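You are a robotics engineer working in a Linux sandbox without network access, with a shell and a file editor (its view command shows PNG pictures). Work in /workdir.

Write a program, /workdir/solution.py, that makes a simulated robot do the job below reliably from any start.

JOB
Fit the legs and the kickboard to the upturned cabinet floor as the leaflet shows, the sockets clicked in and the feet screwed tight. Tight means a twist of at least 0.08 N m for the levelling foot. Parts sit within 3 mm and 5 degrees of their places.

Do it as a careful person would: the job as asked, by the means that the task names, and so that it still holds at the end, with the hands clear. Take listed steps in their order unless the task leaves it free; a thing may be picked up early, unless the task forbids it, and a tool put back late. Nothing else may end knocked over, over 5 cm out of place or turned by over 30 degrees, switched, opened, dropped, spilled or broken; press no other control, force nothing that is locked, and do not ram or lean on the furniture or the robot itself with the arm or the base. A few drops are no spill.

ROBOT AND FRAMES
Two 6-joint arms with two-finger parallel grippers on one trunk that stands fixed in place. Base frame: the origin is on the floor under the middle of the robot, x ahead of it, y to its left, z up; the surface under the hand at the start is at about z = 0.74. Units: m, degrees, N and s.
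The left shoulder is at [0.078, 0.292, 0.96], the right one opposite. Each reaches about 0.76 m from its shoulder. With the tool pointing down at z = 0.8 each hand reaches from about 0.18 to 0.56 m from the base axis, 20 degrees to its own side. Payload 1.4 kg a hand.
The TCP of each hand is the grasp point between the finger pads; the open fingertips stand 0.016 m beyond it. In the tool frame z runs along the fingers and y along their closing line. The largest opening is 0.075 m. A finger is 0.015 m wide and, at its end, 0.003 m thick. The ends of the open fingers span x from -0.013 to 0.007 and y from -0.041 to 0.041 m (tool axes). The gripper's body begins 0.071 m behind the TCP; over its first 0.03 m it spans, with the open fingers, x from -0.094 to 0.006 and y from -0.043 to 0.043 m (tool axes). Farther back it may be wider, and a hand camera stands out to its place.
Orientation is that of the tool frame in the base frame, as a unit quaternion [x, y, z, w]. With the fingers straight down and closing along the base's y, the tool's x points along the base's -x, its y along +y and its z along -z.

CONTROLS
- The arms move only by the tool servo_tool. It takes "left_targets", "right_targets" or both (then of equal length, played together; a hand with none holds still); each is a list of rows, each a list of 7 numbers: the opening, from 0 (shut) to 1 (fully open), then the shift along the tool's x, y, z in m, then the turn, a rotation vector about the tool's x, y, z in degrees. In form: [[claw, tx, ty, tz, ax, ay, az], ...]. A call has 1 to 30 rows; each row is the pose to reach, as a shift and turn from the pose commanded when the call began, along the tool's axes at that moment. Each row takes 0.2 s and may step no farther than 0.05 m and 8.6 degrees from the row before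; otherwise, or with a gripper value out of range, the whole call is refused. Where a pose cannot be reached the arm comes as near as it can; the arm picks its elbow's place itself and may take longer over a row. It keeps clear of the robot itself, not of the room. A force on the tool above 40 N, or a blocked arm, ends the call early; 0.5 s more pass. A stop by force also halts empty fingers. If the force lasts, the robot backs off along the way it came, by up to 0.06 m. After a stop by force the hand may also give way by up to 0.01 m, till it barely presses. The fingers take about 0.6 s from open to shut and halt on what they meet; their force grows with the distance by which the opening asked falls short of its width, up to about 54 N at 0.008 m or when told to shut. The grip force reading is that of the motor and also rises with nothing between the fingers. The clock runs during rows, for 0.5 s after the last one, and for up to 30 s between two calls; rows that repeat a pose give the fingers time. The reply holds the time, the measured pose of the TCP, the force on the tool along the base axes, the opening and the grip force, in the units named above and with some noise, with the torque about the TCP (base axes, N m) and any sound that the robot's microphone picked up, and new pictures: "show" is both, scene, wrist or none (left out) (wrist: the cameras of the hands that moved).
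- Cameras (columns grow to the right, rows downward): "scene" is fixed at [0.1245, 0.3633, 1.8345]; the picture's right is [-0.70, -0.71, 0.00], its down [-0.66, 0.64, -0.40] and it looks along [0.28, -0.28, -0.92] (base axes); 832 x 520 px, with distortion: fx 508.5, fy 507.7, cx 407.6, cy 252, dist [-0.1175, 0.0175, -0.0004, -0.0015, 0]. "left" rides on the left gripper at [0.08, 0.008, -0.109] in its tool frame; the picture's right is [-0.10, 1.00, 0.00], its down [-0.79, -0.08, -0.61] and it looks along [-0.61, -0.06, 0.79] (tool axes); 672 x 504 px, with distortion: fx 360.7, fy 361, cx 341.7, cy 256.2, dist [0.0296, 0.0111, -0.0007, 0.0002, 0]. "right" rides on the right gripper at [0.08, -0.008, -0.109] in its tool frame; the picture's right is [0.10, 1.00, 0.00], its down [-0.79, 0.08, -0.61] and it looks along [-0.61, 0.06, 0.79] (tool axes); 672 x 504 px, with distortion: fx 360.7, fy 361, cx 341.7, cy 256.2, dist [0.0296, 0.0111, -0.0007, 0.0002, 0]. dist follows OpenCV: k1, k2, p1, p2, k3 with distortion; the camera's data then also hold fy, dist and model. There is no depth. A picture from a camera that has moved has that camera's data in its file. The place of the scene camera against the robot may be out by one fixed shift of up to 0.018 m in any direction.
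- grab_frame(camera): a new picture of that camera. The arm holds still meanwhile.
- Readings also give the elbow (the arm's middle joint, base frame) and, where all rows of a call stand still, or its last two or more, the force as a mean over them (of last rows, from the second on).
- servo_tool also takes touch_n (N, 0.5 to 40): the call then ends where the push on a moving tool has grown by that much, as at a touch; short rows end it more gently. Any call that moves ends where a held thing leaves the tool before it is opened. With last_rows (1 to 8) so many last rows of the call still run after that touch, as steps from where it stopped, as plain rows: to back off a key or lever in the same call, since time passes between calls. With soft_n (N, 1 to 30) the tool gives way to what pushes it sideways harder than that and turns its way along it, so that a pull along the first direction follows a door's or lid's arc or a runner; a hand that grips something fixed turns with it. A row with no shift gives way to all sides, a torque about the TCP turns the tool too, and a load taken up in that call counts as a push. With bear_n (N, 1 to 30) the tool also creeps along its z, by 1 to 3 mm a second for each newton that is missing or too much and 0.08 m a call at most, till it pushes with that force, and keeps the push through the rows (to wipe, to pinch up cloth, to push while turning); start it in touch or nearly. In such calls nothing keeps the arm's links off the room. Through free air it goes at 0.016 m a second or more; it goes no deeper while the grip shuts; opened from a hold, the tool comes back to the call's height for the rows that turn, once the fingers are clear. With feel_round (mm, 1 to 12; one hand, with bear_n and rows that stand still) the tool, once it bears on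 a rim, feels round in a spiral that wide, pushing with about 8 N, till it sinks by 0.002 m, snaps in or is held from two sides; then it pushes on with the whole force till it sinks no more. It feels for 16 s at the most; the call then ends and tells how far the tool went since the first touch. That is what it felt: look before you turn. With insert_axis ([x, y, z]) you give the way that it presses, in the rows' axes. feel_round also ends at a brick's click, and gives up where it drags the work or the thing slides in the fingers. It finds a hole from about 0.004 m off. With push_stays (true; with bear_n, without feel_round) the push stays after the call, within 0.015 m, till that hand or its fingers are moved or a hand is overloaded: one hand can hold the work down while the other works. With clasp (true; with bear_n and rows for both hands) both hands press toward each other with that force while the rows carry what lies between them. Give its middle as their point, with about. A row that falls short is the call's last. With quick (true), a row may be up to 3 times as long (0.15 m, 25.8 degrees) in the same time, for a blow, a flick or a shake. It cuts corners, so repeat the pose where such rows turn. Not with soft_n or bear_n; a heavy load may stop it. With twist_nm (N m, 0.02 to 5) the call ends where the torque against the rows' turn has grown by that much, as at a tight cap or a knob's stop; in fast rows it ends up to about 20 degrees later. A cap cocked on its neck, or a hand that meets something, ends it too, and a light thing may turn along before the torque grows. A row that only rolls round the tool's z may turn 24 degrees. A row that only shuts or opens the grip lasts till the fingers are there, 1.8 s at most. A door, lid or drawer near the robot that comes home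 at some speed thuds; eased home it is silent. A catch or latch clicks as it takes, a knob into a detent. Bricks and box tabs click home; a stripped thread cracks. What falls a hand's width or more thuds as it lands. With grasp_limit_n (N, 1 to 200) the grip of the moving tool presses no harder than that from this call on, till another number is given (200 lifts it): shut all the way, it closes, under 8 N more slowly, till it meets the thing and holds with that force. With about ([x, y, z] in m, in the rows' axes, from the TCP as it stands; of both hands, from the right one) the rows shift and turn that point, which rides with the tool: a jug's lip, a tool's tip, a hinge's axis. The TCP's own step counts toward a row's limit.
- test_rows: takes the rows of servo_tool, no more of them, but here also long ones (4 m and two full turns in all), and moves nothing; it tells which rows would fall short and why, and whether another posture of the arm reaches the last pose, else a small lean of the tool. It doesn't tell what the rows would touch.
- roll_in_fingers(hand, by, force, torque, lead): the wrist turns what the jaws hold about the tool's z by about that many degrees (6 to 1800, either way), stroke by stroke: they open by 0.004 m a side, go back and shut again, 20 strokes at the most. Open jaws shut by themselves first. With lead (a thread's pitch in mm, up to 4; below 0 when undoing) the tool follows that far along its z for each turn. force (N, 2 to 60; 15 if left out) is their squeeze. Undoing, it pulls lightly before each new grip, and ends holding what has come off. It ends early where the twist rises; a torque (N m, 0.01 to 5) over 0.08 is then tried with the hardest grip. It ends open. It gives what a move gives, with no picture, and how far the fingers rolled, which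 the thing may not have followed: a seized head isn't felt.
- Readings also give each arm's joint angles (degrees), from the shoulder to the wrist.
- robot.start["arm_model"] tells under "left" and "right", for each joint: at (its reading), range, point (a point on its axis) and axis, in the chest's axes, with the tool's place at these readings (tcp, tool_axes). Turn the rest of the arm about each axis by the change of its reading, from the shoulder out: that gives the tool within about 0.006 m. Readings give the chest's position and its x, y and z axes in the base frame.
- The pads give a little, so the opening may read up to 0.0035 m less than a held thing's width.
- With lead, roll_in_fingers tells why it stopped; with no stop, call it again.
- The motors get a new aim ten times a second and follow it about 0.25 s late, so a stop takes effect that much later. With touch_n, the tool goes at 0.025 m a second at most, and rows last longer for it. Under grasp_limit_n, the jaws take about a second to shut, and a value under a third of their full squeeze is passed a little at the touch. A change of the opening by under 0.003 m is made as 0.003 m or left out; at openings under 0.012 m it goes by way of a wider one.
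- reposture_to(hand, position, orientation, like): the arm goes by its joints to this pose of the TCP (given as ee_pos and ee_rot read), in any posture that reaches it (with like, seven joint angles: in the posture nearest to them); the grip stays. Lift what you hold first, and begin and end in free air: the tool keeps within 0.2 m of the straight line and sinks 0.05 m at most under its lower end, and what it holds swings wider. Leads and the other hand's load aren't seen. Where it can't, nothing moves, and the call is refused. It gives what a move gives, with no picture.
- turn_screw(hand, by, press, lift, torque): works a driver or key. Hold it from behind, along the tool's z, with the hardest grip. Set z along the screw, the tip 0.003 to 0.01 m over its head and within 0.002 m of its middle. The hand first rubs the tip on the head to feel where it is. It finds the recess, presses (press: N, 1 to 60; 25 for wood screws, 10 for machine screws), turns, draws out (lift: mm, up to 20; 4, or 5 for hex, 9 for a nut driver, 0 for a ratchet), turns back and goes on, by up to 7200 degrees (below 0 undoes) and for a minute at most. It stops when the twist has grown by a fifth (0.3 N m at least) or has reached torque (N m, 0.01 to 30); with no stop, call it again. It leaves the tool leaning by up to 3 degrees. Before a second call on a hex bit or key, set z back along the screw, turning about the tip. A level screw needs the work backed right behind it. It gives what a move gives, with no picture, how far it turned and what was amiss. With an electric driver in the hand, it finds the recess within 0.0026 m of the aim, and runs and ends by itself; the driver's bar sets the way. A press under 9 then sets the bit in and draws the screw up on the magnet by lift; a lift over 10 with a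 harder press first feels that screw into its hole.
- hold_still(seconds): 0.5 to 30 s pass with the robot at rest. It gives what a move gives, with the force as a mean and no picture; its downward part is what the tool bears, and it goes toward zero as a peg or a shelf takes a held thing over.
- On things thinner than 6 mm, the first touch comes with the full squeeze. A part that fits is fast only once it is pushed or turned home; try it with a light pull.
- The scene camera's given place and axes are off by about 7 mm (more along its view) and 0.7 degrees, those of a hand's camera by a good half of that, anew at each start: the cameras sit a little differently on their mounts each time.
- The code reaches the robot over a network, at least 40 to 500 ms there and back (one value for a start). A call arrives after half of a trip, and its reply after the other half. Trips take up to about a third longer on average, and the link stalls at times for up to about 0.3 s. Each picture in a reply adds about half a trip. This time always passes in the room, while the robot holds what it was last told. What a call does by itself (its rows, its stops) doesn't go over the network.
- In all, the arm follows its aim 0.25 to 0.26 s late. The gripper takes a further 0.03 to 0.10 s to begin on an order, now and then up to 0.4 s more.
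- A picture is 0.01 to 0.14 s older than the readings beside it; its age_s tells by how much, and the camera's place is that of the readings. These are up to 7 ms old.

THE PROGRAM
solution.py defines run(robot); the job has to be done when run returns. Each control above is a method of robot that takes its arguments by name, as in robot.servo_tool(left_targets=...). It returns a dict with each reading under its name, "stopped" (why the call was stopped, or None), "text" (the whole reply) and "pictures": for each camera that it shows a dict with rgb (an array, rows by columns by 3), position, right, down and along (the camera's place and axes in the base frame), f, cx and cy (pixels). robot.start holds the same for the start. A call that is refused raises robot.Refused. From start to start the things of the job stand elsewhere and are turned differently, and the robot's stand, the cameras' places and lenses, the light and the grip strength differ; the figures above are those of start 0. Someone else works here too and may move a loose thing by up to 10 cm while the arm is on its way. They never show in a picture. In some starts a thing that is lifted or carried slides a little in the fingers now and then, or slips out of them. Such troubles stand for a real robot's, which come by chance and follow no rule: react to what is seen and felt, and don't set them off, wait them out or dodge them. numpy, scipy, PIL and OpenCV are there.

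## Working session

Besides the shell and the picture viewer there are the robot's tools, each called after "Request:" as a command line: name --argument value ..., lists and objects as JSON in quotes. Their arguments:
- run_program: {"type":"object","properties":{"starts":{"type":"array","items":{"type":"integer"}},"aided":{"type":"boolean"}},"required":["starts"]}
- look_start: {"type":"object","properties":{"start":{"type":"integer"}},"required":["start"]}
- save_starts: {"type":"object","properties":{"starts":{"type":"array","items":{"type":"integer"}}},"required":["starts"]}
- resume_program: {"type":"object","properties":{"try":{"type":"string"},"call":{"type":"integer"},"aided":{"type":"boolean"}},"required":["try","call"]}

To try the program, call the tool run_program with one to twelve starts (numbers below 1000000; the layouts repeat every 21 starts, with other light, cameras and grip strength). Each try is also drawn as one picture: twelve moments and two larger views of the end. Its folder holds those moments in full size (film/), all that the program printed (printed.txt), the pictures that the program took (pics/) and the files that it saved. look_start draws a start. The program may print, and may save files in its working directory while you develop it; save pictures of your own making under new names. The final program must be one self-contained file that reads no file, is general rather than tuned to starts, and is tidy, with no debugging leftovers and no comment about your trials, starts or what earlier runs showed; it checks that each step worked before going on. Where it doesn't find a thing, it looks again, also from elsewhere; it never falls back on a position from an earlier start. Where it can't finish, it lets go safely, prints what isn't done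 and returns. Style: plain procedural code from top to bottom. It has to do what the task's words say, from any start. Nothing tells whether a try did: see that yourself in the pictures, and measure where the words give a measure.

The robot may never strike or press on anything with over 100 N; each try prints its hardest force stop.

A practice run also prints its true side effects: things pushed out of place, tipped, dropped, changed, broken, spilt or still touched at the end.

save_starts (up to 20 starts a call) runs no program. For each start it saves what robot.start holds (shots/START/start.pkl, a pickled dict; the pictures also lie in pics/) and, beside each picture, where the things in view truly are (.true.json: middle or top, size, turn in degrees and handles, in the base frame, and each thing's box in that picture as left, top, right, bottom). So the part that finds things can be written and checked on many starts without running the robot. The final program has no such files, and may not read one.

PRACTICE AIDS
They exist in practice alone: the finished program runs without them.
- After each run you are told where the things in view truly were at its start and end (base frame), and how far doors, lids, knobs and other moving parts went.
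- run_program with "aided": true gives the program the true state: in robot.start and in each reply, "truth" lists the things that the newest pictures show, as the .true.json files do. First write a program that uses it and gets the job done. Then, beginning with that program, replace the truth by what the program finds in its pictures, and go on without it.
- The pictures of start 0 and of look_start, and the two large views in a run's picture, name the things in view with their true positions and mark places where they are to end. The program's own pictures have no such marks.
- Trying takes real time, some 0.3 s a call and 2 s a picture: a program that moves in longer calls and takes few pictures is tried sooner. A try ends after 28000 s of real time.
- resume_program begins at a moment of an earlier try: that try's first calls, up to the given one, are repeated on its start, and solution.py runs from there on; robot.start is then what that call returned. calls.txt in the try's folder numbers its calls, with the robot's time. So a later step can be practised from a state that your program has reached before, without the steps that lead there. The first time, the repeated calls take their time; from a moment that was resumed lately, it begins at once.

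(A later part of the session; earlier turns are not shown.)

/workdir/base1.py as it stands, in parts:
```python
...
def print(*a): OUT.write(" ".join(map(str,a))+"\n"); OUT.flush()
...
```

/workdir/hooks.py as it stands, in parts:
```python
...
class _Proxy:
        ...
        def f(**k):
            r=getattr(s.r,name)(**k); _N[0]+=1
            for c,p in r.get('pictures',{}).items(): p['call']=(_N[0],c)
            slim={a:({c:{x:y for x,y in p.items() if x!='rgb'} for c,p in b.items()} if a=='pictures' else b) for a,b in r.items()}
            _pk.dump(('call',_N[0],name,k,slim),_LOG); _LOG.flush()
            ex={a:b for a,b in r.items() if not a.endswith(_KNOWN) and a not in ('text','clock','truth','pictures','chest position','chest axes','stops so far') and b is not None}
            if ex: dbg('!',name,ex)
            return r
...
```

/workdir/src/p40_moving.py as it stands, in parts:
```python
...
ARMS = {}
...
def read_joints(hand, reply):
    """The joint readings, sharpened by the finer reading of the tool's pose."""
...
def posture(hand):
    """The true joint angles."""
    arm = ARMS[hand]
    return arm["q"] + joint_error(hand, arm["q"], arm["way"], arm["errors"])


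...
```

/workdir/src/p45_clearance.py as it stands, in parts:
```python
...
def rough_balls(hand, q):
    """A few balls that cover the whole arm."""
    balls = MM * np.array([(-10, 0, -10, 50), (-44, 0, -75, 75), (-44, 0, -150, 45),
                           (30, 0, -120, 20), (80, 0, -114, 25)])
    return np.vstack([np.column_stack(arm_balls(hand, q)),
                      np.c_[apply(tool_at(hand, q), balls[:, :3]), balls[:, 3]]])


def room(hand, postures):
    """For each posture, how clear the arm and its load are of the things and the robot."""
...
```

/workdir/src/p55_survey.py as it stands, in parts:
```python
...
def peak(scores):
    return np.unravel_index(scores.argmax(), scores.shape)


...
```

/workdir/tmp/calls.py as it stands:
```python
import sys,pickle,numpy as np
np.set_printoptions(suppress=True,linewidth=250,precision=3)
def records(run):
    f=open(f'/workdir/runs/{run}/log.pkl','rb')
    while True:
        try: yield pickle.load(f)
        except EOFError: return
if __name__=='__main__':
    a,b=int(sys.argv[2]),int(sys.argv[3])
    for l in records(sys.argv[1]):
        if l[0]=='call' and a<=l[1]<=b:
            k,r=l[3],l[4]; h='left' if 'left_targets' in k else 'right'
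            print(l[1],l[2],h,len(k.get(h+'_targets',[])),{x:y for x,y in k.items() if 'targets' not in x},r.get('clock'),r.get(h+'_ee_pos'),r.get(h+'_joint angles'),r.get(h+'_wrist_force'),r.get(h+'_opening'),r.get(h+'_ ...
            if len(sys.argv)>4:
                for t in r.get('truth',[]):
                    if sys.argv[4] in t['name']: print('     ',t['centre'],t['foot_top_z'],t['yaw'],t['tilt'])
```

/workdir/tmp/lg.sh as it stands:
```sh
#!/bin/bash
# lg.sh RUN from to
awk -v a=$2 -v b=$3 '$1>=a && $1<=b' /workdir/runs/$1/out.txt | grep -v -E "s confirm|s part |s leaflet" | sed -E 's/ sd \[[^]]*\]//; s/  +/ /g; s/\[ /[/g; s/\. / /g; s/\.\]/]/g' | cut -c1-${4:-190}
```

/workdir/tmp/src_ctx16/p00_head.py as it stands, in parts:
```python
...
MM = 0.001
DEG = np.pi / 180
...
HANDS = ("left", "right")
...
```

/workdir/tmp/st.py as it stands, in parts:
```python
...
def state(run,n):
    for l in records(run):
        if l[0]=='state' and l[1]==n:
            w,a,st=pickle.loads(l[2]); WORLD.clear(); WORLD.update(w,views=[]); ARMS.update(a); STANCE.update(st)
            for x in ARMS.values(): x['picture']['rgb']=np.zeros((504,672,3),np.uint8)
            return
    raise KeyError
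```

View /workdir/tmp/a.png

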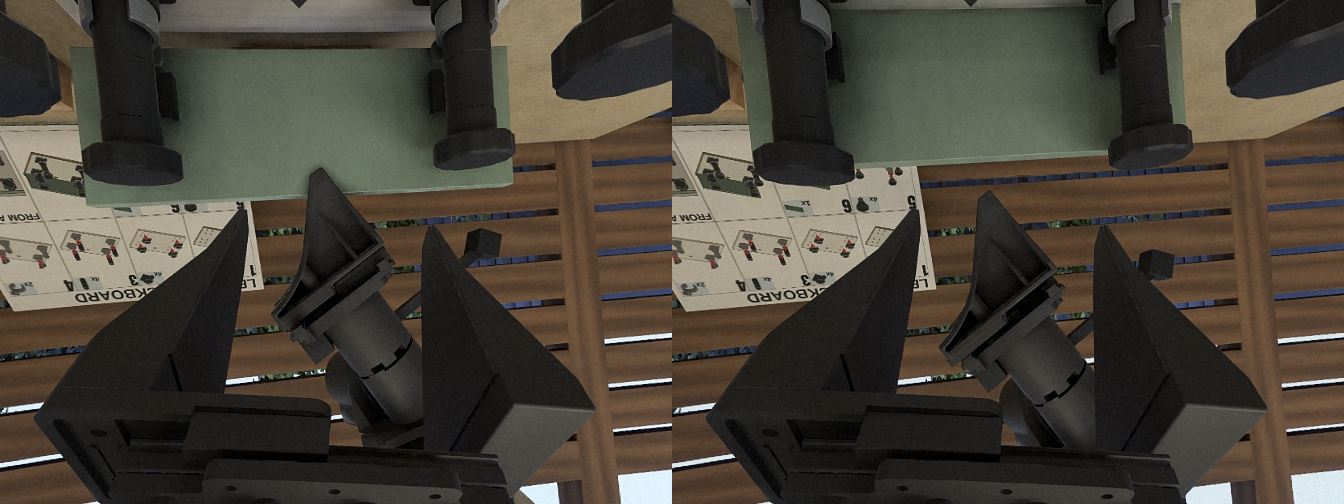

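```bash
cd /workdir/tmp; cat > b8.py <<'E'
import glob,re,sys
for pat in sys.argv[1:]:
  for d in sorted(glob.glob('../runs/'+pat)):
    L=open(d+'/out.txt').read().split('\n')
    idx=[i for i,l in enumerate(L) if 'PLAN board' in l and 'seat 0' in l]
    if not idx: continue
    seg=L[idx[-1]:]
    look=[l for l in seg if 'lookout' in l]
    fl=[l.split() for l in seg if 'fit floor' in l]
    if not fl: continue
    yaw=[float(f[-2]) for f in fl]; cnt=[int(f[6]) for f in fl]
    end=[l for l in seg if re.search(r's board \[',l)]
    print(d[8:], 'look',re.sub(r'\s+',' ',look[-1].split('140')[-1])[:60],'| yaw %.1f..%.1f'%(min(yaw)-yaw[0],max(yaw)-yaw[0]),'cnt %d..%d'%(min(cnt),max(cnt)),'n',len(fl), end[-1].split('board')[-1] if end else '-')
E
python3 b8.py '045*' '048*' '040*'
```

```text
045_start67 look  [1.63 1.92 1.95] [-222.39 -204.32 132.48] | yaw -0.1..0.0 cnt 45..87 n 9  [[2.1, -5.3, -3.3], [2.1, 0.2, -1.2]]
045_start68 look  [1.27 1.29 1.33] [-209.75 -176.14 223.3 ] | yaw -0.1..0.2 cnt 159..222 n 10  [[-0.9, -0.8, -0.8], [-0.9, 1.6, -3.8]]
045_start69 look  [0.85 0.95 1.16] [-279.08 -81.56 94.62] | yaw -0.3..0.0 cnt 149..214 n 10  [[-2.2, 1.1, -0.3], [-2.2, 0.8, -0.7]]
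045_start70 look  [1.05 1.12 1.14] [-257.57 -93.29 166.38] | yaw -0.1..0.1 cnt 152..205 n 10  [[-0.1, -0.8, 0.4], [-0.1, -0.9, -1.1]]
045_start71 look  [1.33 1.33 1.36] [-197.57 -268.89 167.99] | yaw 0.0..0.1 cnt 222..267 n 9  [[-2.1, -0.8, 0.1], [-2.1, -0.3, -0.8]]
045_start73 look  [1.05 1.1 1.3 ] [-275.44 -31.72 141.82] | yaw -0.2..0.7 cnt 128..219 n 9  [[1.0, -1.9, -0.1], [1.0, -1.9, -1.0]]
045_start76 look  [1.32 1.4 1.42] [-306.71 -81.21 116.79] | yaw 0.0..0.0 cnt 163..208 n 11  [[-1.3, -0.5, -0.7], [-1.3, -1.6, -0.7]]
045_start77 look  [1.13 1.28 1.31] [-298.81 -51.12 164.8 ] | yaw -0.1..0.0 cnt 211..267 n 10  [[-2.0, -0.2, -0.7], [-2.0, -0.9, -0.2]]
045_start78 look  [1.14 1.21 1.24] [-271.27 19.86 123.77] | yaw -0.3..0.3 cnt 75..149 n 11  [[-0.8, -0.2, -0.5], [-0.8, -0.3, -1.9]]
045_start79 look  [1.16 1.2 1.22] [-253.82 -161.36 148.71] | yaw -0.2..0.1 cnt 206..255 n 15  [[0.8, -0.6, 0.4], [0.8, -1.8, 1.7]]
045_start80 look  [1.16 1.2 1.31] [-232.5 119.09 157.59] | yaw 0.0..0.1 cnt 182..257 n 21  [[2.4, -0.1, -0.2], [2.4, -0.8, -0.3]]
048_start102 look .93] | yaw 0.0..0.6 cnt 70..130 n 9  [[-1.3, -1.3, 1.5], [-1.3, -0.6, 0.4]]
048_start103 look  [1.13 1.2 1.2 ] [-300.1 -20.8 114.19] | yaw -0.2..2.3 cnt 61..146 n 11  [[0.2, 3.8, -1.0], [0.2, 1.2, -0.9]]
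048_start104 look 842 2010s lookout 79 [1.91 1.95 2. ] [ 69.63 -345.21 196.01] | yaw 0.0..0.1 cnt 216..256 n 15 -
048_start84 look  [1.3 1.34 1.35] [-280.47 -195.57 142.62] | yaw 0.0..0.0 cnt 117..178 n 9  [[-3.1, 1.2, -0.9], [-3.1, -0.5, -0.4]]
048_start85 look  [1.41 1.47 1.5 ] [-164.33 -304.8 183.81] | yaw 0.0..0.1 cnt 178..245 n 9  [[0.0, -0.4, -1.3], [0.0, -0.5, -0.4]]
048_start87 look  [1.21 1.23 1.25] [-356.49 -10.12 108.87] | yaw 0.0..0.1 cnt 336..376 n 10  [[-0.2, -0.9, -0.5], [-0.2, -0.2, -0.5]]
048_start91 look  [1.16 1.18 1.33] [-139.99 -247.95 177.57] | yaw -0.1..0.1 cnt 132..164 n 14  [[1.3, -1.2, 0.0], [1.3, -1.3, 0.1]]
048_start93 look  [1.25 1.27 1.29] [-237.45 -179.06 153.4 ] | yaw -0.1..0.2 cnt 191..237 n 9  [[0.4, -1.3, 0.5], [0.4, -2.0, 0.1]]
048_start96 look  [1.29 1.36 1.39] [-261.26 -196.57 184.65] | yaw -0.2..0.0 cnt 227..304 n 11  [[-0.5, 0.4, -1.6], [-0.5, 0.2, -1.4]]
048_start97 look  [1.26 1.44 1.5 ] [-181.38 -244.17 169.05] | yaw 0.0..0.1 cnt 164..200 n 9  [[-0.3, -1.0, -0.6], [-0.3, -0.3, -1.2]]
040_start42 look  [1.14 1.18 1.22] [-272.15 -25.61 123.14] | yaw -0.1..0.3 cnt 68..159 n 9  [[1.0, 0.7, -1.2], [1.0, -1.1, -0.4]]
040_start43 look  [1.41 1.44 1.46] [-333.92 -239.6 131.75] | yaw -0.1..0.0 cnt 337..357 n 9  [[-0.2, 0.6, -0.4], [-0.2, 1.6, -0.7]]
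040_start44 look  [1.15 1.19 1.23] [-266.53 -103.78 84.52] | yaw -0.1..0.0 cnt 156..228 n 9  [[-1.5, -1.0, 0.4], [-1.5, -0.2, -0.3]]
040_start45 look  [1.09 1.12 1.19] [-307.78 -22.55 101.43] | yaw -0.4..0.0 cnt 129..184 n 10  [[-1.7, 0.3, -0.7], [-1.7, -1.8, -0.5]]
040_start51 look  [1.17 1.26 1.3 ] [-237.71 -180.61 238.93] | yaw -0.1..0.0 cnt 222..295 n 9  [[0.4, 0.9, -1.2], [0.4, 0.5, -1.5]]
040_start54 look  [1.19 1.28 1.31] [-308.19 -62.45 161.78] | yaw 0.0..0.1 cnt 139..218 n 9  [[-0.7, -0.4, -0.8], [-0.7, -0.1, -0.7]]
040_start60 look  [1.26 1.33 1.35] [-241.18 -202.38 152.35] | yaw -0.1..0.0 cnt 199..257 n 9  [[-0.1, -0.8, 0.2], [-0.1, -0.7, -0.3]]
040_start62 look 825 2255s lookout 98 [1.89 2.03 2.13] [ 73.4 -349.13 165.71] | yaw -0.1..0.0 cnt 225..254 n 10  [[-0.2, 2.4, -0.9], [-0.2, 2.0, -0.9]]
```

```bash
cd /workdir/tmp; cp -r ../src src_ctx17; bash lg.sh 048_start104 825 905 200 | grep -v "grab_frame\|fit floor\|confirm\|resync" | head -90
```

```text
825 1956s fit m foot 0.95 106 d [-2.2 3.4 0.7 0.6 0.1 -0.8] at [354 -78.7 829.4] 51.1 0.6
825 1956s foot height 3.07
825 1956s lean [1.05 1.84]
825 1956s STATE step
825 1956s PLAN board [590 343 797] tilt 1 left seat 0 slant 10 pad [0 0 102] [-12 63 42 73 81 108]
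826 1961s lookout 140 [0.7 0.7 0.79] [-176.08 -67.59 109.08]
828 1967s fit m board 0.92 196 d [-1.4 -4.6 -2.5 1.3 -0.5 0.5] at [588.6 337.8 737.5] -60.2 0.5
833 1979s poised 28 l tcp [589.2 340.5 875.3] err [1 -0.7 -3 0 -0.3 0.1] lag [0.5 1.9 -1.1 -0 0.8 0.6] F [0 1.1 1.7] T [-0.05, 0.07, -0.07] o 66.1 0.1
834 1981s at grasp l tcp [587.2 338.3 840.7] err [-2 -0.7 -9.6 -0.3 0.7 -0 ] lag [0.5 1.2 -1.5 0.2 0.4 0.5] F [2.2 1.2 0.9] T [-0.02, -0.01, -0.06] o 66.1 0.1
835 1983s at grasp l tcp [591.8 339.3 855.8] err [2.6 0.3 5.4 0.1 -0.7 -0.1] lag [0.3 -2.2 -1.1 0.9 0.8 0.4] F [-0.6 0.3 -3 ] T [-0.02, -0.11, -0.03] o 66.1 0
836 1984s at grasp l tcp [591.3 338.7 850.8] err [2.1 -0.3 0.5 -0.1 -0.4 -0.1] lag [0.3 -1.6 0.3 -0.7 0.4 0.4] F [10.8 2.6 0.7] T [-0.04, 0.05, -0.02] o 66.1 0
837 1986s shut l tcp [590.8 338.4 850.9] lag [0.2 -1.2 -0.9 -0.2 0.2 0.4] F [1.6 1 0 ] T [-0.17, -0.08, 0.01] o 16 54.6
838 1989s lifted l tcp [591.9 339.6 886.1] err [1.1 1.2 0.2 0.4 -0 0 ] lag [0.2 -0.2 -1.3 0.2 -1.3 0.4] F [-12.8 -2.2 -6.4] T [0.01, -0.13, -0.04] o 16 55.2
842 2010s lookout 79 [1.91 1.95 2 ] [69.63 -345.21 196.01]
846 2019s fit m board 0.94 139 d [0.4 4.2 -2.8 -0.6 -0 0 ] at [306.8 36.6 807.7] 83.7 2.6
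849 2022s ! servo_tool {'left hand out of reach, approached as far as the arm can': 'row 3 (row 3: the arm would meet the other arm; short by 0.004 m and 0.0 degrees)'}
851 2024s fit m board 0.82 118 d [0.2 0 -1.1 0.2 -0.2 0.1] at [316.5 39.6 798.5] 83.4 1.0
851 2024s waiting [[-0.5, 6.1, 45.1], [-0.5, 5.4, 41.2]]
852 2024s ! servo_tool {'left hand out of reach, approached as far as the arm can': 'row 1 (row 1: the arm would meet the other arm; short by 0.012 m and 3.0 degrees)'}
853 2026s lower 28 0 err -5.1 -1.5 44.3 -1.3 0.8 -0 lag 0.1 -2 -1.5 1.4 0.5 0.1 F -2 3 -6 T 0.06 -0.08 0
854 2026s fit m board 0.84 117 d [-0.4 -0.4 -1 0.3 -0.2 -0.2] at [317.2 37.9 799.4] 83.4 1.2
854 2026s sliding 28 [[-1.9, 5.3, 46.5], [-2.0, 4.5, 41.5]]
855 2026s ! servo_tool {'left hand out of reach, approached as far as the arm can': 'row 1 (row 1: the arm would meet the other arm; short by 0.004 m and 2.0 degrees)'}
856 2028s lower 38 0 err -2.8 -5.8 46.4 -1.8 0.4 -0.2 lag 0 -2 -1.6 1.4 0.4 0.1 F -1 1 -7 T 0.02 -0.12 0.02
857 2028s fit m board 0.78 112 d [0.1 -0.5 -0.3 0.1 -0.2 0 ] at [319.9 33.5 802.2] 83.4 1.7
860 2032s fit m board 0.84 117 d [1.4 0.3 -0.1 -0 -0.3 0.1] at [318.4 36.6 794.9] 83.8 1.4
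860 2032s waiting [[-2.9, 3.3, 42.9], [-3.0, 4.4, 36.3]]
862 2033s ! servo_tool {'left hand out of reach, approached as far as the arm can': 'row 4 (row 4: the arm would meet the other arm; short by 0.005 m and 1.0 degrees)'}
864 2036s fit m board 0.81 119 d [-1.8 -1.4 -0.9 0.2 0 -0.1] at [315.8 36.8 801.2] 83.7 1.3
864 2036s waiting [[-3.0, 5.8, 48.6], [-3.1, 6.5, 42.8]]
866 2037s ! servo_tool {'left hand out of reach, approached as far as the arm can': 'row 5 (row 5: the arm would meet the other arm; short by 0.003 m and 0.0 degrees)'}
868 2040s fit m board 0.81 115 d [0 0.3 -1.3 0.2 -0.1 0.1] at [319.2 35.1 801.1] 83.7 1.8
868 2040s waiting [[-4.2, 2.5, 49.7], [-4.3, 3.1, 41.8]]
871 2044s fit m board 0.80 117 d [1.1 0.3 0.7 0.2 -0.4 0.1] at [318.2 35.4 804.2] 83.7 1.9
871 2044s waiting [[-3.9, 3.5, 52.9], [-4.1, 4.0, 44.6]]
875 2048s fit m board 0.83 116 d [0.1 -0.2 -1.1 0.2 -0.1 -0.1] at [316 39.6 793.6] 83.6 0.5
875 2048s waiting [[-0.4, 6.5, 39.7], [-0.4, 6.6, 36.9]]
876 2052s lower 28 0 err 2.5 1.8 32.3 0.3 -0.4 -0 lag -0.6 0.3 0.1 -1.4 3 -0.9 F -3 1 -2 T 0.02 0.17 0.03
877 2052s fit m board 0.83 122 d [-1.7 0 -1 0 0 -0.1] at [323.5 41.5 787.3] 83.5 0.5
877 2052s sliding 28 [[1.3, -0.2, 31.7], [1.3, -0.5, 32.6]]
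878 2056s lower 22 0 err 0.4 -1.2 27.3 -0.2 -0.2 -0.1 lag -0.5 0.4 0.2 -1.4 1.3 -0.6 F -1 -1 -1 T 0.09 0.06 -0.03
879 2056s fit m board 0.86 124 d [0.1 0.2 -0.2 0.2 0 0.1] at [323.5 39.3 783.1] 83.5 0.2
879 2056s sliding 22 [[-1.0, -0.5, 27.8], [-1.0, -0.7, 27.4]]
880 2060s lower 16 0 err 0.6 -0.9 21.7 -0.2 -0.2 -0 lag -0.5 0.6 0.1 -1.4 2.9 -0.6 F -1 -0 -1 T 0.01 0.17 0.03
881 2060s fit m board 0.84 117 d [0.1 -0.1 -1 0 -0.1 0 ] at [323.7 39.4 776.7] 83.5 0.4
881 2060s sliding 16 [[-0.9, -0.6, 21.7], [-0.9, -0.8, 20.7]]
882 2064s lower 11 0 err 1 -0 17 -0 -0.2 0 lag -0.4 0.4 0.3 -1.6 2.8 -0.6 F -2 -1 -1 T 0.07 0.15 0.03
883 2064s fit m board 0.82 107 d [0.1 0.7 -1.1 -0.1 -0.1 -0.2] at [324 41.1 771.8] 83.4 0.4
883 2064s sliding 11 [[0.8, -0.4, 16.7], [0.8, -1.2, 16.0]]
884 2068s lower 5 0 err -3.3 -1 7.6 -0.3 0.7 -0.1 lag -0.2 0.5 0.1 0.5 0.4 0.8 F 0 0 -2 T 0.1 -0.02 -0.04
885 2068s fit m board 0.83 101 d [1.3 -1.9 -1.5 -0.4 -0.2 0.2] at [321 37.6 762.1] 83.6 0.8
885 2068s sliding 5 [[-2.4, 1.4, 8.1], [-2.4, 1.8, 4.8]]
886 2071s lower -1 2 err -2.9 -2.1 -3.3 -0.3 0.8 0.1 lag 0.5 0.3 0.3 0.5 1.8 0.7 F 1 0 -2 T 0.07 0.11 -0.05
887 2071s fit m board 0.87 81 d [1.1 0.1 -0.7 0 -0.2 0.1] at [321.4 38.2 752 ] 83.7 0.6
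887 2071s sliding -1 [[-2.0, 0.9, -2.7], [-2.0, 1.6, -4.5]]
889 2074s open l tcp [320.6 34.7 867.4] lag [0.2 0.1 -0.3 0.7 0.3 0.3] F [-0.9 2.4 -0.7] T [-0.08, -0.03, -0.01] o 44.8 0.1
890 2074s ! servo_tool {'left hand out of reach, approached as far as the arm can': 'row 2 (row 2: the arm would meet the other arm; short by 0.012 m and 0.0 degrees)'}
891 2076s TROUBLE the left arm was stopped: out of reach
```

```bash
cd /workdir/tmp; bash lg.sh 048_start91 820 860 180 | grep -v "grab_frame\|fit floor\|confirm\|resync" | head -50
```

```text
820 2063s ! servo_tool {'stopped': 'stopped in row 4 (left hand): the torque grew by the amount asked; the commanded pose is now the measured one', 'stopped in row 4 (left hand)': 
820 2065s turned l tcp [379.8 183.2 889.4] err [-0.2 1.6 -0.2 0.6 -0.4 2.6] lag [0 0 0 0 0 0] F [0.2 0 0.9] T [-0.01, -0.02, 0.08] o 53.2 12.1
822 2068s twist l tcp [379.1 184.6 889.5] err [-0.9 1.7 0.2 -0.2 -0.4 3.9] lag [0.9 -1.3 0.8 -1.2 0 -4.3] F [6.5 -2.3 1.6] T [0.01, 0.33, 0.75] o 52.8 48.3
825 2073s fit m foot 0.97 116 d [1.7 3.4 0.3 0.1 -0.9 -3.1] at [379.6 182 829.7] -2.0 0.9
825 2073s foot height 3.41
825 2073s lean [-2.32 -1.67]
825 2073s STATE step
825 2073s PLAN board [659 70 803] tilt 1 left seat 0 slant 45 pad [-10 0 105] [12 79 14 77 46 -74]
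825 2073s lookout 140 [0.7 0.78 0.98] [-184.26 -3.16 83.68]
828 2082s fit m board 0.97 187 d [2.3 -0.9 -0.6 -0.2 -0.6 0.2] at [660.5 69.7 744.6] -90.6 0.2
834 2094s poised 28 l tcp [644.6 97.5 872.5] err [0.3 0.2 -6.4 0.4 0.3 0 ] lag [0.5 1 1.1 -1.4 0.7 0.8] F [-4.7 1.5 1.4] T [-0.02, 0.03, -0.04] o 65.7 0.1
837 2099s poised 28 l tcp [644.5 95.7 881.9] err [0.2 -1.5 3 -0.2 -0.1 -0.1] lag [0.4 1.4 1.4 -1.6 1 0.6] F [-0.8 1 1.9] T [-0.05, 0.09, -0.1] o 65.7 0
838 2102s at grasp l tcp [647 88.8 851.5] err [-1.2 2.4 -1.9 0.2 0.3 0.1] lag [0.6 1.6 0.5 -1.5 0.9 0.9] F [-2.2 1.2 2.2] T [0.01, 0.1, -0.06] o 65.7 0
840 2106s shut l tcp [642.4 86.7 851.7] lag [0.3 0.6 0.5 -1.7 1.6 -0.6] F [-2.2 1.5 3.4] T [0.07, 0.27, -0.04] o 19.8 21.2
840 2106s ease l tcp [642.4 86.7 851.7] err [0 0 0 0 0 0] lag [0.3 0.6 0.5 -1.7 1.6 -0.6] F [-2.2 1.5 3.4] T [0.07, 0.27, -0.04] o 19.8 21.2
841 2107s ease l tcp [643.1 86.5 854.5] err [2.7 -0.2 -3.3 -0.2 -0.3 -0.1] lag [0.3 -4.2 1.1 -1 -0.7 -0.7] F [6.2 -1.1 -4.3] T [0.06, 0.23, -0.08] o 19.8 21.1
842 2108s ease l tcp [642.9 86.2 855 ] err [4.6 -0.5 -8.7 -0.1 -0.2 0.1] lag [0.5 -5.1 1.6 -0.6 -0.4 0.1] F [14.8 -3.3 -5.1] T [0.01, 0.47, -0.05] o 19.4 20.9
843 2110s ease l tcp [642.7 85.6 855.9] err [2.4 -1.1 -13.8 1.4 -0.2 0.6] lag [-0 -4.4 -2.5 0.5 -2.4 -1.5] F [-2.6 -1.6 -12.9] T [-0.15, 0.38, 0.02] o 19.4 24.5
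844 2112s ease l tcp [642.9 91.4 859.2] err [0.5 4.6 -16.6 1.5 0.7 1.1] lag [-0.4 -4.1 -3.4 0.1 -4 -1.5] F [-7.1 -1.4 -13.8] T [-0.09, 0.36, 0.11] o 19 22.4
845 2114s ease l tcp [642.6 92.5 859.2] err [-1.8 5.8 -22.6 1.8 1.9 1.2] lag [-0.1 -1.6 -2.6 -1.1 -4 -1.6] F [-13.6 1.2 -9.5] T [-0.02, 0.31, 0.09] o 18.2 23.8
846 2116s ease l tcp [642.4 92.9 860.3] err [-4 6.2 -27.4 2 2.3 1.3] lag [-0.1 -2.3 -5.2 0.3 -4.2 -1.6] F [-12.6 1.2 -13.4] T [-0.19, 0.38, 0.02] o 18.2 22.7
847 2117s ease l tcp [642.4 93.2 860.5] err [-6 6.5 -33.2 2.2 3.4 1.3] lag [-0.1 -1.4 -4.9 -0.4 -4.2 -1.7] F [-12.4 1.5 -9.9] T [-0.14, 0.36, 0.08] o 17.9 24.1
848 2119s ease l tcp [642.2 93 860.8] err [-8.2 6.3 -38.9 2.2 3.4 1.3] lag [-0.2 -1.8 -5.1 0.3 -4.2 -1.7] F [-2.5 -0.2 -8.9] T [-0.04, 0.29, 0.06] o 17.9 24.5
849 2121s ease l tcp [642.4 93.9 861.1] err [-9.9 7.2 -44.7 2.3 3.5 1.3] lag [-0.4 -2.8 -4.1 0.2 -4.2 -1.8] F [-8.9 0.1 -12.7] T [-0.07, 0.36, 0.12] o 17.9 24.3
850 2122s ease l tcp [642.3 93.5 861.5] err [-12.1 6.9 -50.3 2.3 3.5 1.3] lag [-0.3 -3.4 -4 0.7 -4.3 -1.8] F [-5.4 -0.7 -12.9] T [-0.11, 0.39, 0.12] o 17.5 24.1
850 2122s TROUBLE the board sticks in its stand
851 2125s lifted l tcp [642.2 94.5 862.8] err [-0 1 -33.7 0.5 2.1 0.2] lag [-0.1 -6.5 -0.3 -2 -1.8 -0.9] F [16.1 -3.9 -9.7] T [-0.08, 0.32, -0.04] o 18.2 27.2
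```

```bash
cd /workdir/tmp; cat st.py; cat m2.py; cat ../hooks.py | head -120
```

```text
import sys; sys.path.insert(0,'/workdir'); sys.path.insert(0,'/workdir/tmp')
import dev as D
from dev import *
from calls import records
for _n in ('dbg','dbg_fit','dbg_arm','dbg_part','dbg_truth','dbg_plan','dbg_state','dbg_views','dbg_world'): setattr(D,_n,lambda *a:None)
def state(run,n):
    for l in records(run):
        if l[0]=='state' and l[1]==n:
            w,a,st=pickle.loads(l[2]); WORLD.clear(); WORLD.update(w,views=[]); ARMS.update(a); STANCE.update(st)
            for x in ARMS.values(): x['picture']['rgb']=np.zeros((504,672,3),np.uint8)
            return
    raise KeyError
from st import *
import time,re
for run in sys.argv[1:]:
    t=open('../runs/%s/out.txt'%run).read()
    ns=[int(m[1]) for m in re.finditer(r'(?m)^(\d+) \S+ STATE step\n(?:(?!.*STATE).*\n)*?.*PLAN board',t)]
    first=re.search(r'(?m)^(\d+) \S+ STATE step',t)[1]
    for n in ns[:1]:
        state(run,n); p=next_move('board',[0]); t_=p['thing']; T=t_['pose']@p['grip']; tk=takings(t_); c=taking_costs(p['hand'],t_,p['grip'][None])[:,0]; sk=skew_of(t_,tk[c.argmin()])
        print(run,first,n,p['hand'],p['seat'],'slant %.0f'%(np.arccos(-T[2,2])/DEG),'shift %.0f'%(apply(p['grip'],PAD)[0]/MM),'slack',WORLD['slack'],'skew %.0f'%(sk/DEG),(t_['pose'][:3,3]/MM).round(),flush=True)
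import pickle as _pk, time as _time, traceback as _tb, os as _os
np.set_printoptions(suppress=True,linewidth=250,precision=2)
cv2.setNumThreads(1)
_OUT=open('out.txt','w'); _LOG=open('log.pkl','wb'); _N=[0,0]; _os.makedirs('fits',exist_ok=True)
def dbg(*a):
    _OUT.write('%d %.0fs '%(_N[0],WORLD['reply']['clock'])+' '.join('%g'%round(x,2) if isinstance(x,float) else str(x) for x in a)+'\n'); _OUT.flush()
def mmd(step): return np.r_[np.asarray(step[:3])/MM,np.asarray(step[3:])/DEG].round(1)
_KNOWN=('_ee_pos','_ee_rot','_wrist_force','_mean force','_wrist_torque','_opening','_grasp_force','_joint angles','_elbow',' z of')
class _Proxy:
    def __init__(s,r):
        s.r=r; s.start=r.start; s.Refused=r.Refused
        _pk.dump(('start',{a:({c:{x:y for x,y in p.items() if x!='rgb'} for c,p in b.items()} if a=='pictures' else b) for a,b in r.start.items()}),_LOG)
    def __getattr__(s,name):
        def f(**k):
            r=getattr(s.r,name)(**k); _N[0]+=1
            for c,p in r.get('pictures',{}).items(): p['call']=(_N[0],c)
            slim={a:({c:{x:y for x,y in p.items() if x!='rgb'} for c,p in b.items()} if a=='pictures' else b) for a,b in r.items()}
            _pk.dump(('call',_N[0],name,k,slim),_LOG); _LOG.flush()
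            ex={a:b for a,b in r.items() if not a.endswith(_KNOWN) and a not in ('text','clock','truth','pictures','chest position','chest axes','stops so far') and b is not None}
            if ex: dbg('!',name,ex)
            return r
        return f
_make_view=make_view
def make_view(picture,pose,white):
    v=_make_view(picture,pose,white); v['call']=picture.get('call'); return v
def slim_view(v): return {k:x for k,x in v.items() if k!='rgb'}
def _draw(view,things,others,size=300):
    pts,n,c=visible_edges(view,list(things),list(others),2,2.0); U=project(view,pts)
    im=(255*np.clip(colours_of(view)*.85,0,1)**.6).astype(np.uint8)
    m=project(view,apply(things[0]['pose'],np.vstack([p['points'] for p in SHAPES[things[0]['kind']]]))); m=np.clip(m,0,im.shape[1::-1]); lo,hi=m.min(0),m.max(0); c=(lo+hi)/2; half=max(hi-lo)/2+15
    if half>150: size*=2
    scale=size/2/half; o=c-half
    im=cv2.warpAffine(im,np.array([[scale,0,-o[0]*scale],[0,scale,-o[1]*scale]]),(size,size),flags=cv2.INTER_CUBIC)
    for u in (U-o)*scale: cv2.circle(im,(int(u[0]*16),int(u[1]*16)),10,(255,0,0),-1,cv2.LINE_AA,4)
    return np.ascontiguousarray(im[::-1,::-1]) if view.get('hand') else im
def dbg_fit(tag,views,things,others,fit):
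    ch=fit['pose']@inverse(things[0]['pose']); placed=[{'kind':t['kind'],'pose':ch@t['pose']} for t in things]
    sd=np.sqrt(np.diag(np.linalg.inv(fit['info']+np.diag(spread(50,20)**-2.))))
    dbg('fit',tag,things[0]['kind'],'%.2f'%fit['share'],fit['count'],'d',mmd(step_between(things[0]['pose'],fit['pose'])),'sd',mmd(sd),'at',(fit['pose'][:3,3]/MM).round(1),'%.1f'%(yaw_of(fit['pose'])/DEG),'%.1f'%(tilt_of(fit['pose'])/DEG))
    _pk.dump(('fit',_N[0],tag,[slim_view(v) for v in views],[dict(t) for t in things],[dict(t) for t in others],fit),_LOG); _LOG.flush()
    _N[1]+=1; im=_draw(views[-1],placed,others); cv2.putText(im,'%d %s %.2f'%(_N[0],tag,fit['share']),(3,14),0,.45,(255,255,0),1)
    cv2.imwrite('fits/%04d_%03d_%s_%s.jpg'%(_N[0],_N[1],tag,things[0]['kind']),im[...,::-1])
def dbg_arm(tag,hand,goal=None):
    a=ARMS[hand]; r=WORLD['reply']; T=tool_now(hand)
    dbg(tag,hand[0],'tcp',(T[:3,3]/MM).round(1),*(['err',mmd(step_between(goal,T))] if goal is not None else []),'lag',((a['aim']-a['q'])/DEG).round(1),'F',np.round(r.get(hand+'_mean force',r[hand+'_wrist_force']),1),'T',r[hand+'_wrist_torque'],'o',round(a['opening']/MM,1),r[hand+'_grasp_force'])
def dbg_state(tag=''):
    arms={h:dict(a,picture={k:v for k,v in a['picture'].items() if k!='rgb'}) for h,a in ARMS.items()}
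    _pk.dump(('state',_N[0],_pk.dumps(({k:v for k,v in WORLD.items() if k not in ('robot','reply','views')},arms,STANCE)),tag),_LOG); _LOG.flush(); dbg('STATE',tag)
_STATE=None
def restore(robot):
    import base64
    w,a,st=_pk.loads(base64.b64decode(_STATE[1])); _N[0]=_STATE[0]; WORLD.update(w,robot=robot,reply=robot.start,views=[]); ARMS.update(a); STANCE.update(st)
    for x in ARMS.values(): x['picture']['rgb']=np.zeros((504,672,3),np.uint8)
    dbg('RESUMED')
def _logged(run):
    def wrapped(robot):
        t=_time.process_time()
        try: run(_Proxy(robot))
        except Exception: _OUT.write(_tb.format_exc()); print('CRASH',_tb.format_exc()[-100:])
        dbg_state(); _OUT.write('cpu %.0f s\n'%(_time.process_time()-t)); _OUT.flush()
    return wrapped
_KINDS={'cabinet leg':'leg','leg socket':'socket','levelling foot':'foot','plinth clip':'clip','cabinet floor':'floor','green kickboard':'board'}
def truth_things(reply):
    out=[]
    tr=reply['truth']
    for t in tr:
        k=_KINDS.get(t['name'])
        if not k: continue
        T=frame(rot_z(t['yaw']*DEG),[*t['centre'][:2],t['foot_top_z'][0]])
        if k=='floor': T[2,3]=.756
        if k=='board': T=T@frame(place=(0,.0045,0))
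        if k=='clip': T=T@frame(place=(0,-.0115,0))
        out.append({'kind':k,'pose':T,'tilt':t['tilt']})
    return out
def dbg_truth(kind,near,reply=None):
    r=reply or WORLD['reply']
    if 'truth' not in r: return
    c=[t for t in r['truth'] if _KINDS.get(t['name'])==kind]
    if c:
        t=min(c,key=lambda t:np.linalg.norm(np.array(t['centre'][:2])-near[:2])); dbg('   truth',kind,t['centre'],t['foot_top_z'],'yaw',t['yaw'],'tilt',t['tilt'])
def dbg_part(tag,hand,T):
    a=ARMS[hand]; r=WORLD['reply']
    dbg(tag,'err',*mmd(step_between(T,part_now(hand))),'lag',*((a['aim']-a['q'])/DEG).round(1),'F',*np.round(r.get(hand+'_mean force',r[hand+'_wrist_force']),0),'T',*r[hand+'_wrist_torque'])
def dbg_views(views):
    _pk.dump(('views',_N[0],[slim_view(v) for v in views]),_LOG); _LOG.flush()
def dbg_world():
    dbg('WORLD',' '.join('%s%s%s'%(t['kind'],(middle_of(t)/MM).round().astype(int).tolist(),'' if tilt_of(t['pose'])<.1 else 't%.0f'%(tilt_of(t['pose'])/DEG)) for t in WORLD['things'] if 'seat' not in t))
def dbg_plan(p):
    t=p['thing']; T=t['pose']@p['grip']
    dbg('PLAN',t['kind'],(middle_of(t)/MM).round(),'tilt %.0f'%(tilt_of(t['pose'])/DEG),p['hand'],'seat',p['seat'],'slant %.0f'%(np.arccos(-T[2,2])/DEG),'pad',(apply(p['grip'],PAD)/MM).round(),(joints_for(p['hand'],T)/DEG).round(),*([] if p['seat'] is not None else ['to',(p['pose'][:3,3]/MM).round(),'tilt %.0f'%(tilt_of(p['pose'])/DEG)]))
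def dbg_resume(robot):
    if _STATE: restore(robot)
_begin,_glance=begin,glance
def begin(robot):
    if not _STATE: _begin(robot)
def glance():
    if not _STATE: _glance()
```

```bash
cd /workdir; grep -l "meet the other arm" runs/*/out.txt | while read f; do echo $f $(grep -c "meet the other arm" $f) $(grep "meet the other arm" $f | head -3 | awk '{print $1}'); done; grep -h -o "row [0-9]*: the arm would[^;]*" runs/04[058]*/out.txt | sed 's/row [0-9]*: //' | sort | uniq -c
```

```text
runs/045_start79/out.txt 1 795
runs/048_start104/out.txt 6 849 852 855
      7 the arm would meet the other arm
     68 the arm would meet the robot's body
```

```bash
cd /workdir/tmp; export OMP_NUM_THREADS=1 OPENBLAS_NUM_THREADS=1; cat > m3.py <<'E'
from st import *
run=sys.argv[1]; state(run,int(sys.argv[2]))
for l in records(run):
    if l[0]=='call' and l[1] in map(int,sys.argv[3:]):
        r=l[4]
        if 'left_joint angles' not in r: continue
        q={h:read_joints(h,r) for h in HANDS}
        a,b=rough_balls('left',q['left']),rough_balls('right',q['right'])
        d=cdist(a[:,:3],b[:,:3])-a[:,3:]-b[:,3]
        i,j=peak(-d)
        print(l[1],(q['left']/DEG).round(),(q['right']/DEG).round(),'rough gap %.0f'%(d.min()/MM),i,j,(a[i]/MM).round(),(b[j]/MM).round())
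        for h in HANDS: ARMS[h]['q']=q[h]
        print('   room',[round(room(h,posture(h))[0]/MM) for h in HANDS])
E
python3 m3.py 048_start104 825 845 849 852 855 862 875 886 890; grep -n "meet the robot's body" ../runs/04[058]*/out.txt | awk -F: '{print $1}' | uniq -c
```

```text
845 [ 54.  32.  77.  72.  96. -46.] [ 12.   3. 101.  61.  57. -83.] rough gap 40 8 8 [305. -23. 996.  75.] [ 365. -184. 1077.   75.]
   room [17, 44]
849 [ 53.  37.  73.  75.  95. -47.] [ 12.   3. 101.  61.  57. -84.] rough gap 32 6 8 [ 313.  -38. 1105.   50.] [ 365. -184. 1077.   75.]
   room [3, 35]
852 [ 53.  37.  72.  75.  96. -47.] [ 12.   3. 101.  61.  57. -84.] rough gap 33 6 8 [ 314.  -37. 1106.   50.] [ 365. -183. 1076.   75.]
   room [4, 35]
855 [ 53.  37.  72.  75.  95. -47.] [ 12.   3. 101.  61.  57. -84.] rough gap 32 8 7 [320. -28. 990.  75.] [ 378. -173. 1005.   50.]
   room [3, 35]
862 [ 53.  36.  73.  75.  95. -47.] [ 12.   3. 101.  61.  57. -84.] rough gap 33 6 8 [ 313.  -37. 1108.   50.] [ 364. -183. 1075.   75.]
   room [4, 36]
886 [ 53.  41.  76.  68.  96. -47.] [ 13.   3. 102.  61.  56. -84.] rough gap 20 6 8 [ 318.  -45. 1059.   50.] [ 363. -182. 1072.   75.]
   room [-7, 25]
890 [ 53.  39.  74.  71.  96. -47.] [ 13.   3. 102.  61.  56. -84.] rough gap 21 6 8 [ 317.  -44. 1080.   50.] [ 363. -182. 1072.   75.]
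   room [-7, 26]
      1 ../runs/045_start74/out.txt
      1 ../runs/045_start79/out.txt
     65 ../runs/048_start84/out.txt
      1 ../runs/048_start85/out.txt
```

```bash
cd /workdir/tmp; bash lg.sh 048_start84 205 250 230 | grep -v "grab_frame\|fit floor\|confirm\|fit m" | head -50; grep -n "PLAN socket" ../runs/048_start84/out.txt | cut -c1-200; grep "meet the robot's body" ../runs/045_start7[49]/out.txt ../runs/048_start85/out.txt | cut -c1-250
```

```text
205 510s dropped err -0.8 0.6 -0.4 1.5 1.9 -0.1 lag -0.2 1.7 0.1 -0.6 0.5 0.3 F -1 0 4 T -0.01 -0.03 -0.04
206 512s lower 5 0 err 0.4 -0.7 6.5 0.3 0.2 0.3 lag -0.2 0.9 1.4 -1.7 0.5 0 F 3 -3 6 T 0 0.04 0.02
206 512s landed 0 err -0.2 -0.1 -3.5 0.4 0.3 0.3 lag -0.2 0.9 1.4 -1.7 0.5 0 F 3 -3 6 T 0 0.04 0.02
207 514s lower -0 8 err 0.4 -0.5 4.2 0.1 -0.1 0.3 lag -0.2 3 1.6 -5 0.2 -1 F 0 -2 14 T 0.03 0.03 0.17
208 516s lower -0 16 err 0.3 -0.5 2.4 0.1 -0.2 0.4 lag -0.2 4 1.9 -7.5 -0.1 -1.1 F -0 -2 20 T 0.01 -0.02 0.12
209 516s ! servo_tool {'heard': 'snap'}
209 518s lower -0 22 err 0.2 -0.9 -1.7 0.1 0 0.4 lag -0.2 4 2.3 -9.1 -0.8 -1.1 F 2 -2 25 T -0.13 -0.02 0.22
211 521s open l tcp [248.3 168.6 781 ] lag [-0.2 0.8 0.2 -1 -0.5 -0.3] F [-0 -0 0.2] T [-0.01, -0.04, 0.01] o 65.7 0
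212 523s seated? socket [0 -0 -0.3 -0.5 0.4 -0 ] 89.97
212 523s STATE step
212 523s PLAN socket [295 374 760] tilt 0 left seat 1 slant 10 pad [0 0 28] [-19 16 140 17 95 28]
215 530s resync l [-0.7 1.1 1.3 -1.4 0.8 0.4] [0.1 -0 -0 -0 -0.1 -0.1]
217 535s poised 24 l tcp [292.9 369.7 800.4] err [-0.5 0.4 0.7 0 0.1 -0 ] lag [0.5 1.1 0.8 -1.3 1 0.7] F [-0.3 1.3 2.9] T [-0.11, 0.08, -0.06] o 65.7 0.1
218 537s at grasp l tcp [294.1 370.6 776.7] err [-1 -0.5 0.7 0 0.2 -0.1] lag [-0.4 1.3 0.7 -1.4 0.5 -0.6] F [0.7 -1.5 3 ] T [-0.08, 0.09, 0.08] o 65.7 0.1
219 539s shut l tcp [294.4 370.8 776.7] lag [-0.2 0.6 0.2 -0.4 0.5 -0.3] F [-0.5 -1.4 2.9] T [0.01, 0.06, 0.0] o 43.6 54.3
220 541s lifted l tcp [292.9 370.3 810.2] err [-1.5 -0.5 -1.5 -0.1 0.2 0 ] lag [-0.2 -1 -1.6 1.2 0.5 -0.3] F [-0.6 -0.8 -3.9] T [-0.03, -0.11, 0.04] o 43.6 54.7
223 549s resync l [0 1.5 -0.6 0.2 0.6 0.4] [0 -0.1 0 -0 -0.1 -0 ]
226 556s hover socket 0 3.64 [1.8 -1.7 0 ]
228 559s hover socket 1 3.11 [-0.8 0.6 0 ]
229 561s dropped err -0.4 0.1 -1.6 1.2 0.4 0.2 lag 0.2 1.7 0.3 -0.4 0.3 0.3 F -0 1 4 T 0.03 0.04 -0.01
230 563s lower 5 0 err 0.8 -0.5 5.7 0.2 -0.2 0.1 lag -0.4 1.2 1.5 -1.7 -1.2 -0.7 F 0 -2 6 T 0.09 -0.09 0.09
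230 563s landed 0 err 0.8 -0.9 -3.8 0.2 -0.2 0 lag -0.4 1.2 1.5 -1.7 -1.2 -0.7 F 0 -2 6 T 0.09 -0.09 0.09
231 563s ! servo_tool {'left hand out of reach, approached as far as the arm can': "row 2 (row 2: the arm would meet the robot's body; short by 0.004 m and 1.0 degrees)"}
232 564s resync l [-0 0 0.1 0.2 -0 -0 ] [0 -0.1 -0 0 0.1 0 ]
232 565s lower -0 8 err 1.4 -1.4 4.7 -0.2 -0.4 0 lag -0 0.1 -0.1 -0.2 -0.1 0 F -2 2 0 T -0.2 -0.1 -0.04
233 565s ! servo_tool {'left hand out of reach, approached as far as the arm can': "row 2 (row 2: the arm would meet the robot's body; short by 0.026 m and 4.0 degrees)"}
234 566s resync l [-0 0 0.1 0.2 -0 -0 ] [-0 -0.1 -0.1 0 0.1 -0 ]
234 567s lower -0 16 err 1 -1.5 4.5 -0.2 -0.4 -0.1 lag 0 0.1 -0 -0.2 -0.1 0 F -1 1 1 T -0.17 -0.12 -0.05
235 567s ! servo_tool {'left hand out of reach, approached as far as the arm can': "row 1 (row 1: the arm would meet the robot's body; short by 0.004 m and 1.0 degrees)"}
236 568s resync l [-0 0 0.1 0.2 -0 -0 ] [-0 -0.1 -0.1 -0 0 -0 ]
236 569s lower -0 22 err 1 -1.5 4.6 -0.2 -0.4 -0.1 lag 0.1 0.1 -0 -0.2 -0 0.1 F -2 1 0 T -0.18 -0.09 -0.1
237 569s ! servo_tool {'left hand out of reach, approached as far as the arm can': "row 2 (row 2: the arm would meet the robot's body; short by 0.028 m and 4.0 degrees)"}
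238 570s resync l [-0 0 0.1 0.2 -0 -0 ] [-0.1 -0.2 -0.1 0 -0 -0 ]
238 571s lower -0 28 err 0.8 -1.6 4.7 -0.2 -0.4 -0.1 lag 0.1 0.2 -0.1 -0.2 0 0.1 F -1 3 -0 T -0.22 -0.11 -0.04
239 571s ! servo_tool {'left hand out of reach, approached as far as the arm can': "row 2 (row 2: the arm would meet the robot's body; short by 0.038 m and 5.0 degrees)"}
240 572s resync l [-0 0 0.1 0.2 -0 -0 ] [0 -0.2 -0.1 -0 -0 -0 ]
240 573s lower -0 33 err 1.1 -1.5 4.7 -0.2 -0.4 -0.1 lag 0 0.1 -0 -0.2 0 0 F -1 2 0 T -0.14 -0.12 -0.06
241 574s pushed socket [0.8 -1.5 4.3 -0.2 -0 0.1]
242 574s ! servo_tool {'left hand out of reach, approached as far as the arm can': "row 1 (row 1: the arm would meet the robot's body; short by 0.005 m and 1.0 degrees)"}
243 575s resync l [-0 0 0.1 0.2 -0 -0 ] [-0 -0.1 -0.1 0 -0.1 -0 ]
243 576s lower -0 33 err 1.1 -1.1 4.1 -0.2 0 0.2 lag 0 0.1 -0 -0.2 0.1 0.1 F -2 2 1 T -0.15 -0.11 -0.05
244 577s pushed socket [0.8 -1.3 4.2 -0.1 0 0.1]
245 577s ! servo_tool {'left hand out of reach, approached as far as the arm can': "row 2 (row 2: the arm would meet the robot's body; short by 0.036 m and 5.0 degrees)"}
246 578s resync l [-0 0 0.1 0.2 -0 -0 ] [-0 -0.2 -0.1 0 -0.1 -0 ]
246 579s lower -0 33 err 1 -1.3 4.5 -0.1 -0 0.1 lag 0 0.2 -0.1 -0.2 0.1 0.1 F -1 1 0 T -0.21 -0.14 -0.02
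247 580s pushed socket [0.6 -1.5 4.5 -0.2 -0.1 0.1]
248 580s ! servo_tool {'left hand out of reach, approached as far as the arm can': "row 1 (row 1: the arm would meet the robot's body; short by 0.004 m and 1.0 degrees)"}
249 581s resync l [-0 0 0.1 0.2 -0 -0 ] [0 -0.1 -0.1 0 -0 0 ]
249 582s lower -0 33 err 0.5 -1.3 4.2 -0.1 -0 0 lag -0 0.1 -0 -0.2 0 0 F -1 2 1 T -0.17 -0.08 -0.07
706:99 228s PLAN socket [280. 446. 760.] tilt 0 left seat 2 slant 10 pad [ 0.  0. 28.] [-32.  19. 136.  21.  83. -53.]
733:120 302s PLAN socket [349. 311. 759.] tilt 0 left seat 3 slant 10 pad [ 0.  0. 28.] [ -2.  23. 130.  19.  91.   5.]
779:166 408s PLAN socket [452. 462. 758.] tilt 0 left seat 3 slant 10 pad [ 0.  0. 28.] [-22.  46.  90.  37.  85. -32.]
806:186 464s PLAN socket [215. 348. 760.] tilt 0 left seat 0 slant 10 pad [ 0.  0. 28.] [-10.  19. 142.  31.  93. -16.]
839:212 523s PLAN socket [295. 374. 760.] tilt 0 left seat 1 slant 10 pad [ 0.  0. 28.] [-19.  16. 140.  17.  95.  28.]
1082:400 850s PLAN socket [396.  81. 774.] tilt 0 left seat 1 slant 10 pad [ 0.  0. 28.] [33. 40. 97. 35. 92. 18.]
1330:589 1169s PLAN socket [340.  14. 775.] tilt 0 right seat 1 slant 5 pad [ 0.  0. 27.] [ 49.  47.  83.  46.  87. -18.]
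../runs/045_start74/out.txt:384 935s ! servo_tool {'left hand out of reach, approached as far as the arm can': "row 4 (row 4: the arm would meet the robot's body; short by 0.005 m and 1.0 degrees)"}
../runs/045_start79/out.txt:432 1021s ! servo_tool {'left hand out of reach, approached as far as the arm can': "row 6 (row 6: the arm would meet the robot's body; short by 0.005 m and 0.0 degrees)"}
../runs/048_start85/out.txt:383 985s ! servo_tool {'left hand out of reach, approached as far as the arm can': "row 4 (row 4: the arm would meet the robot's body; short by 0.006 m and 0.0 degrees)"}
```

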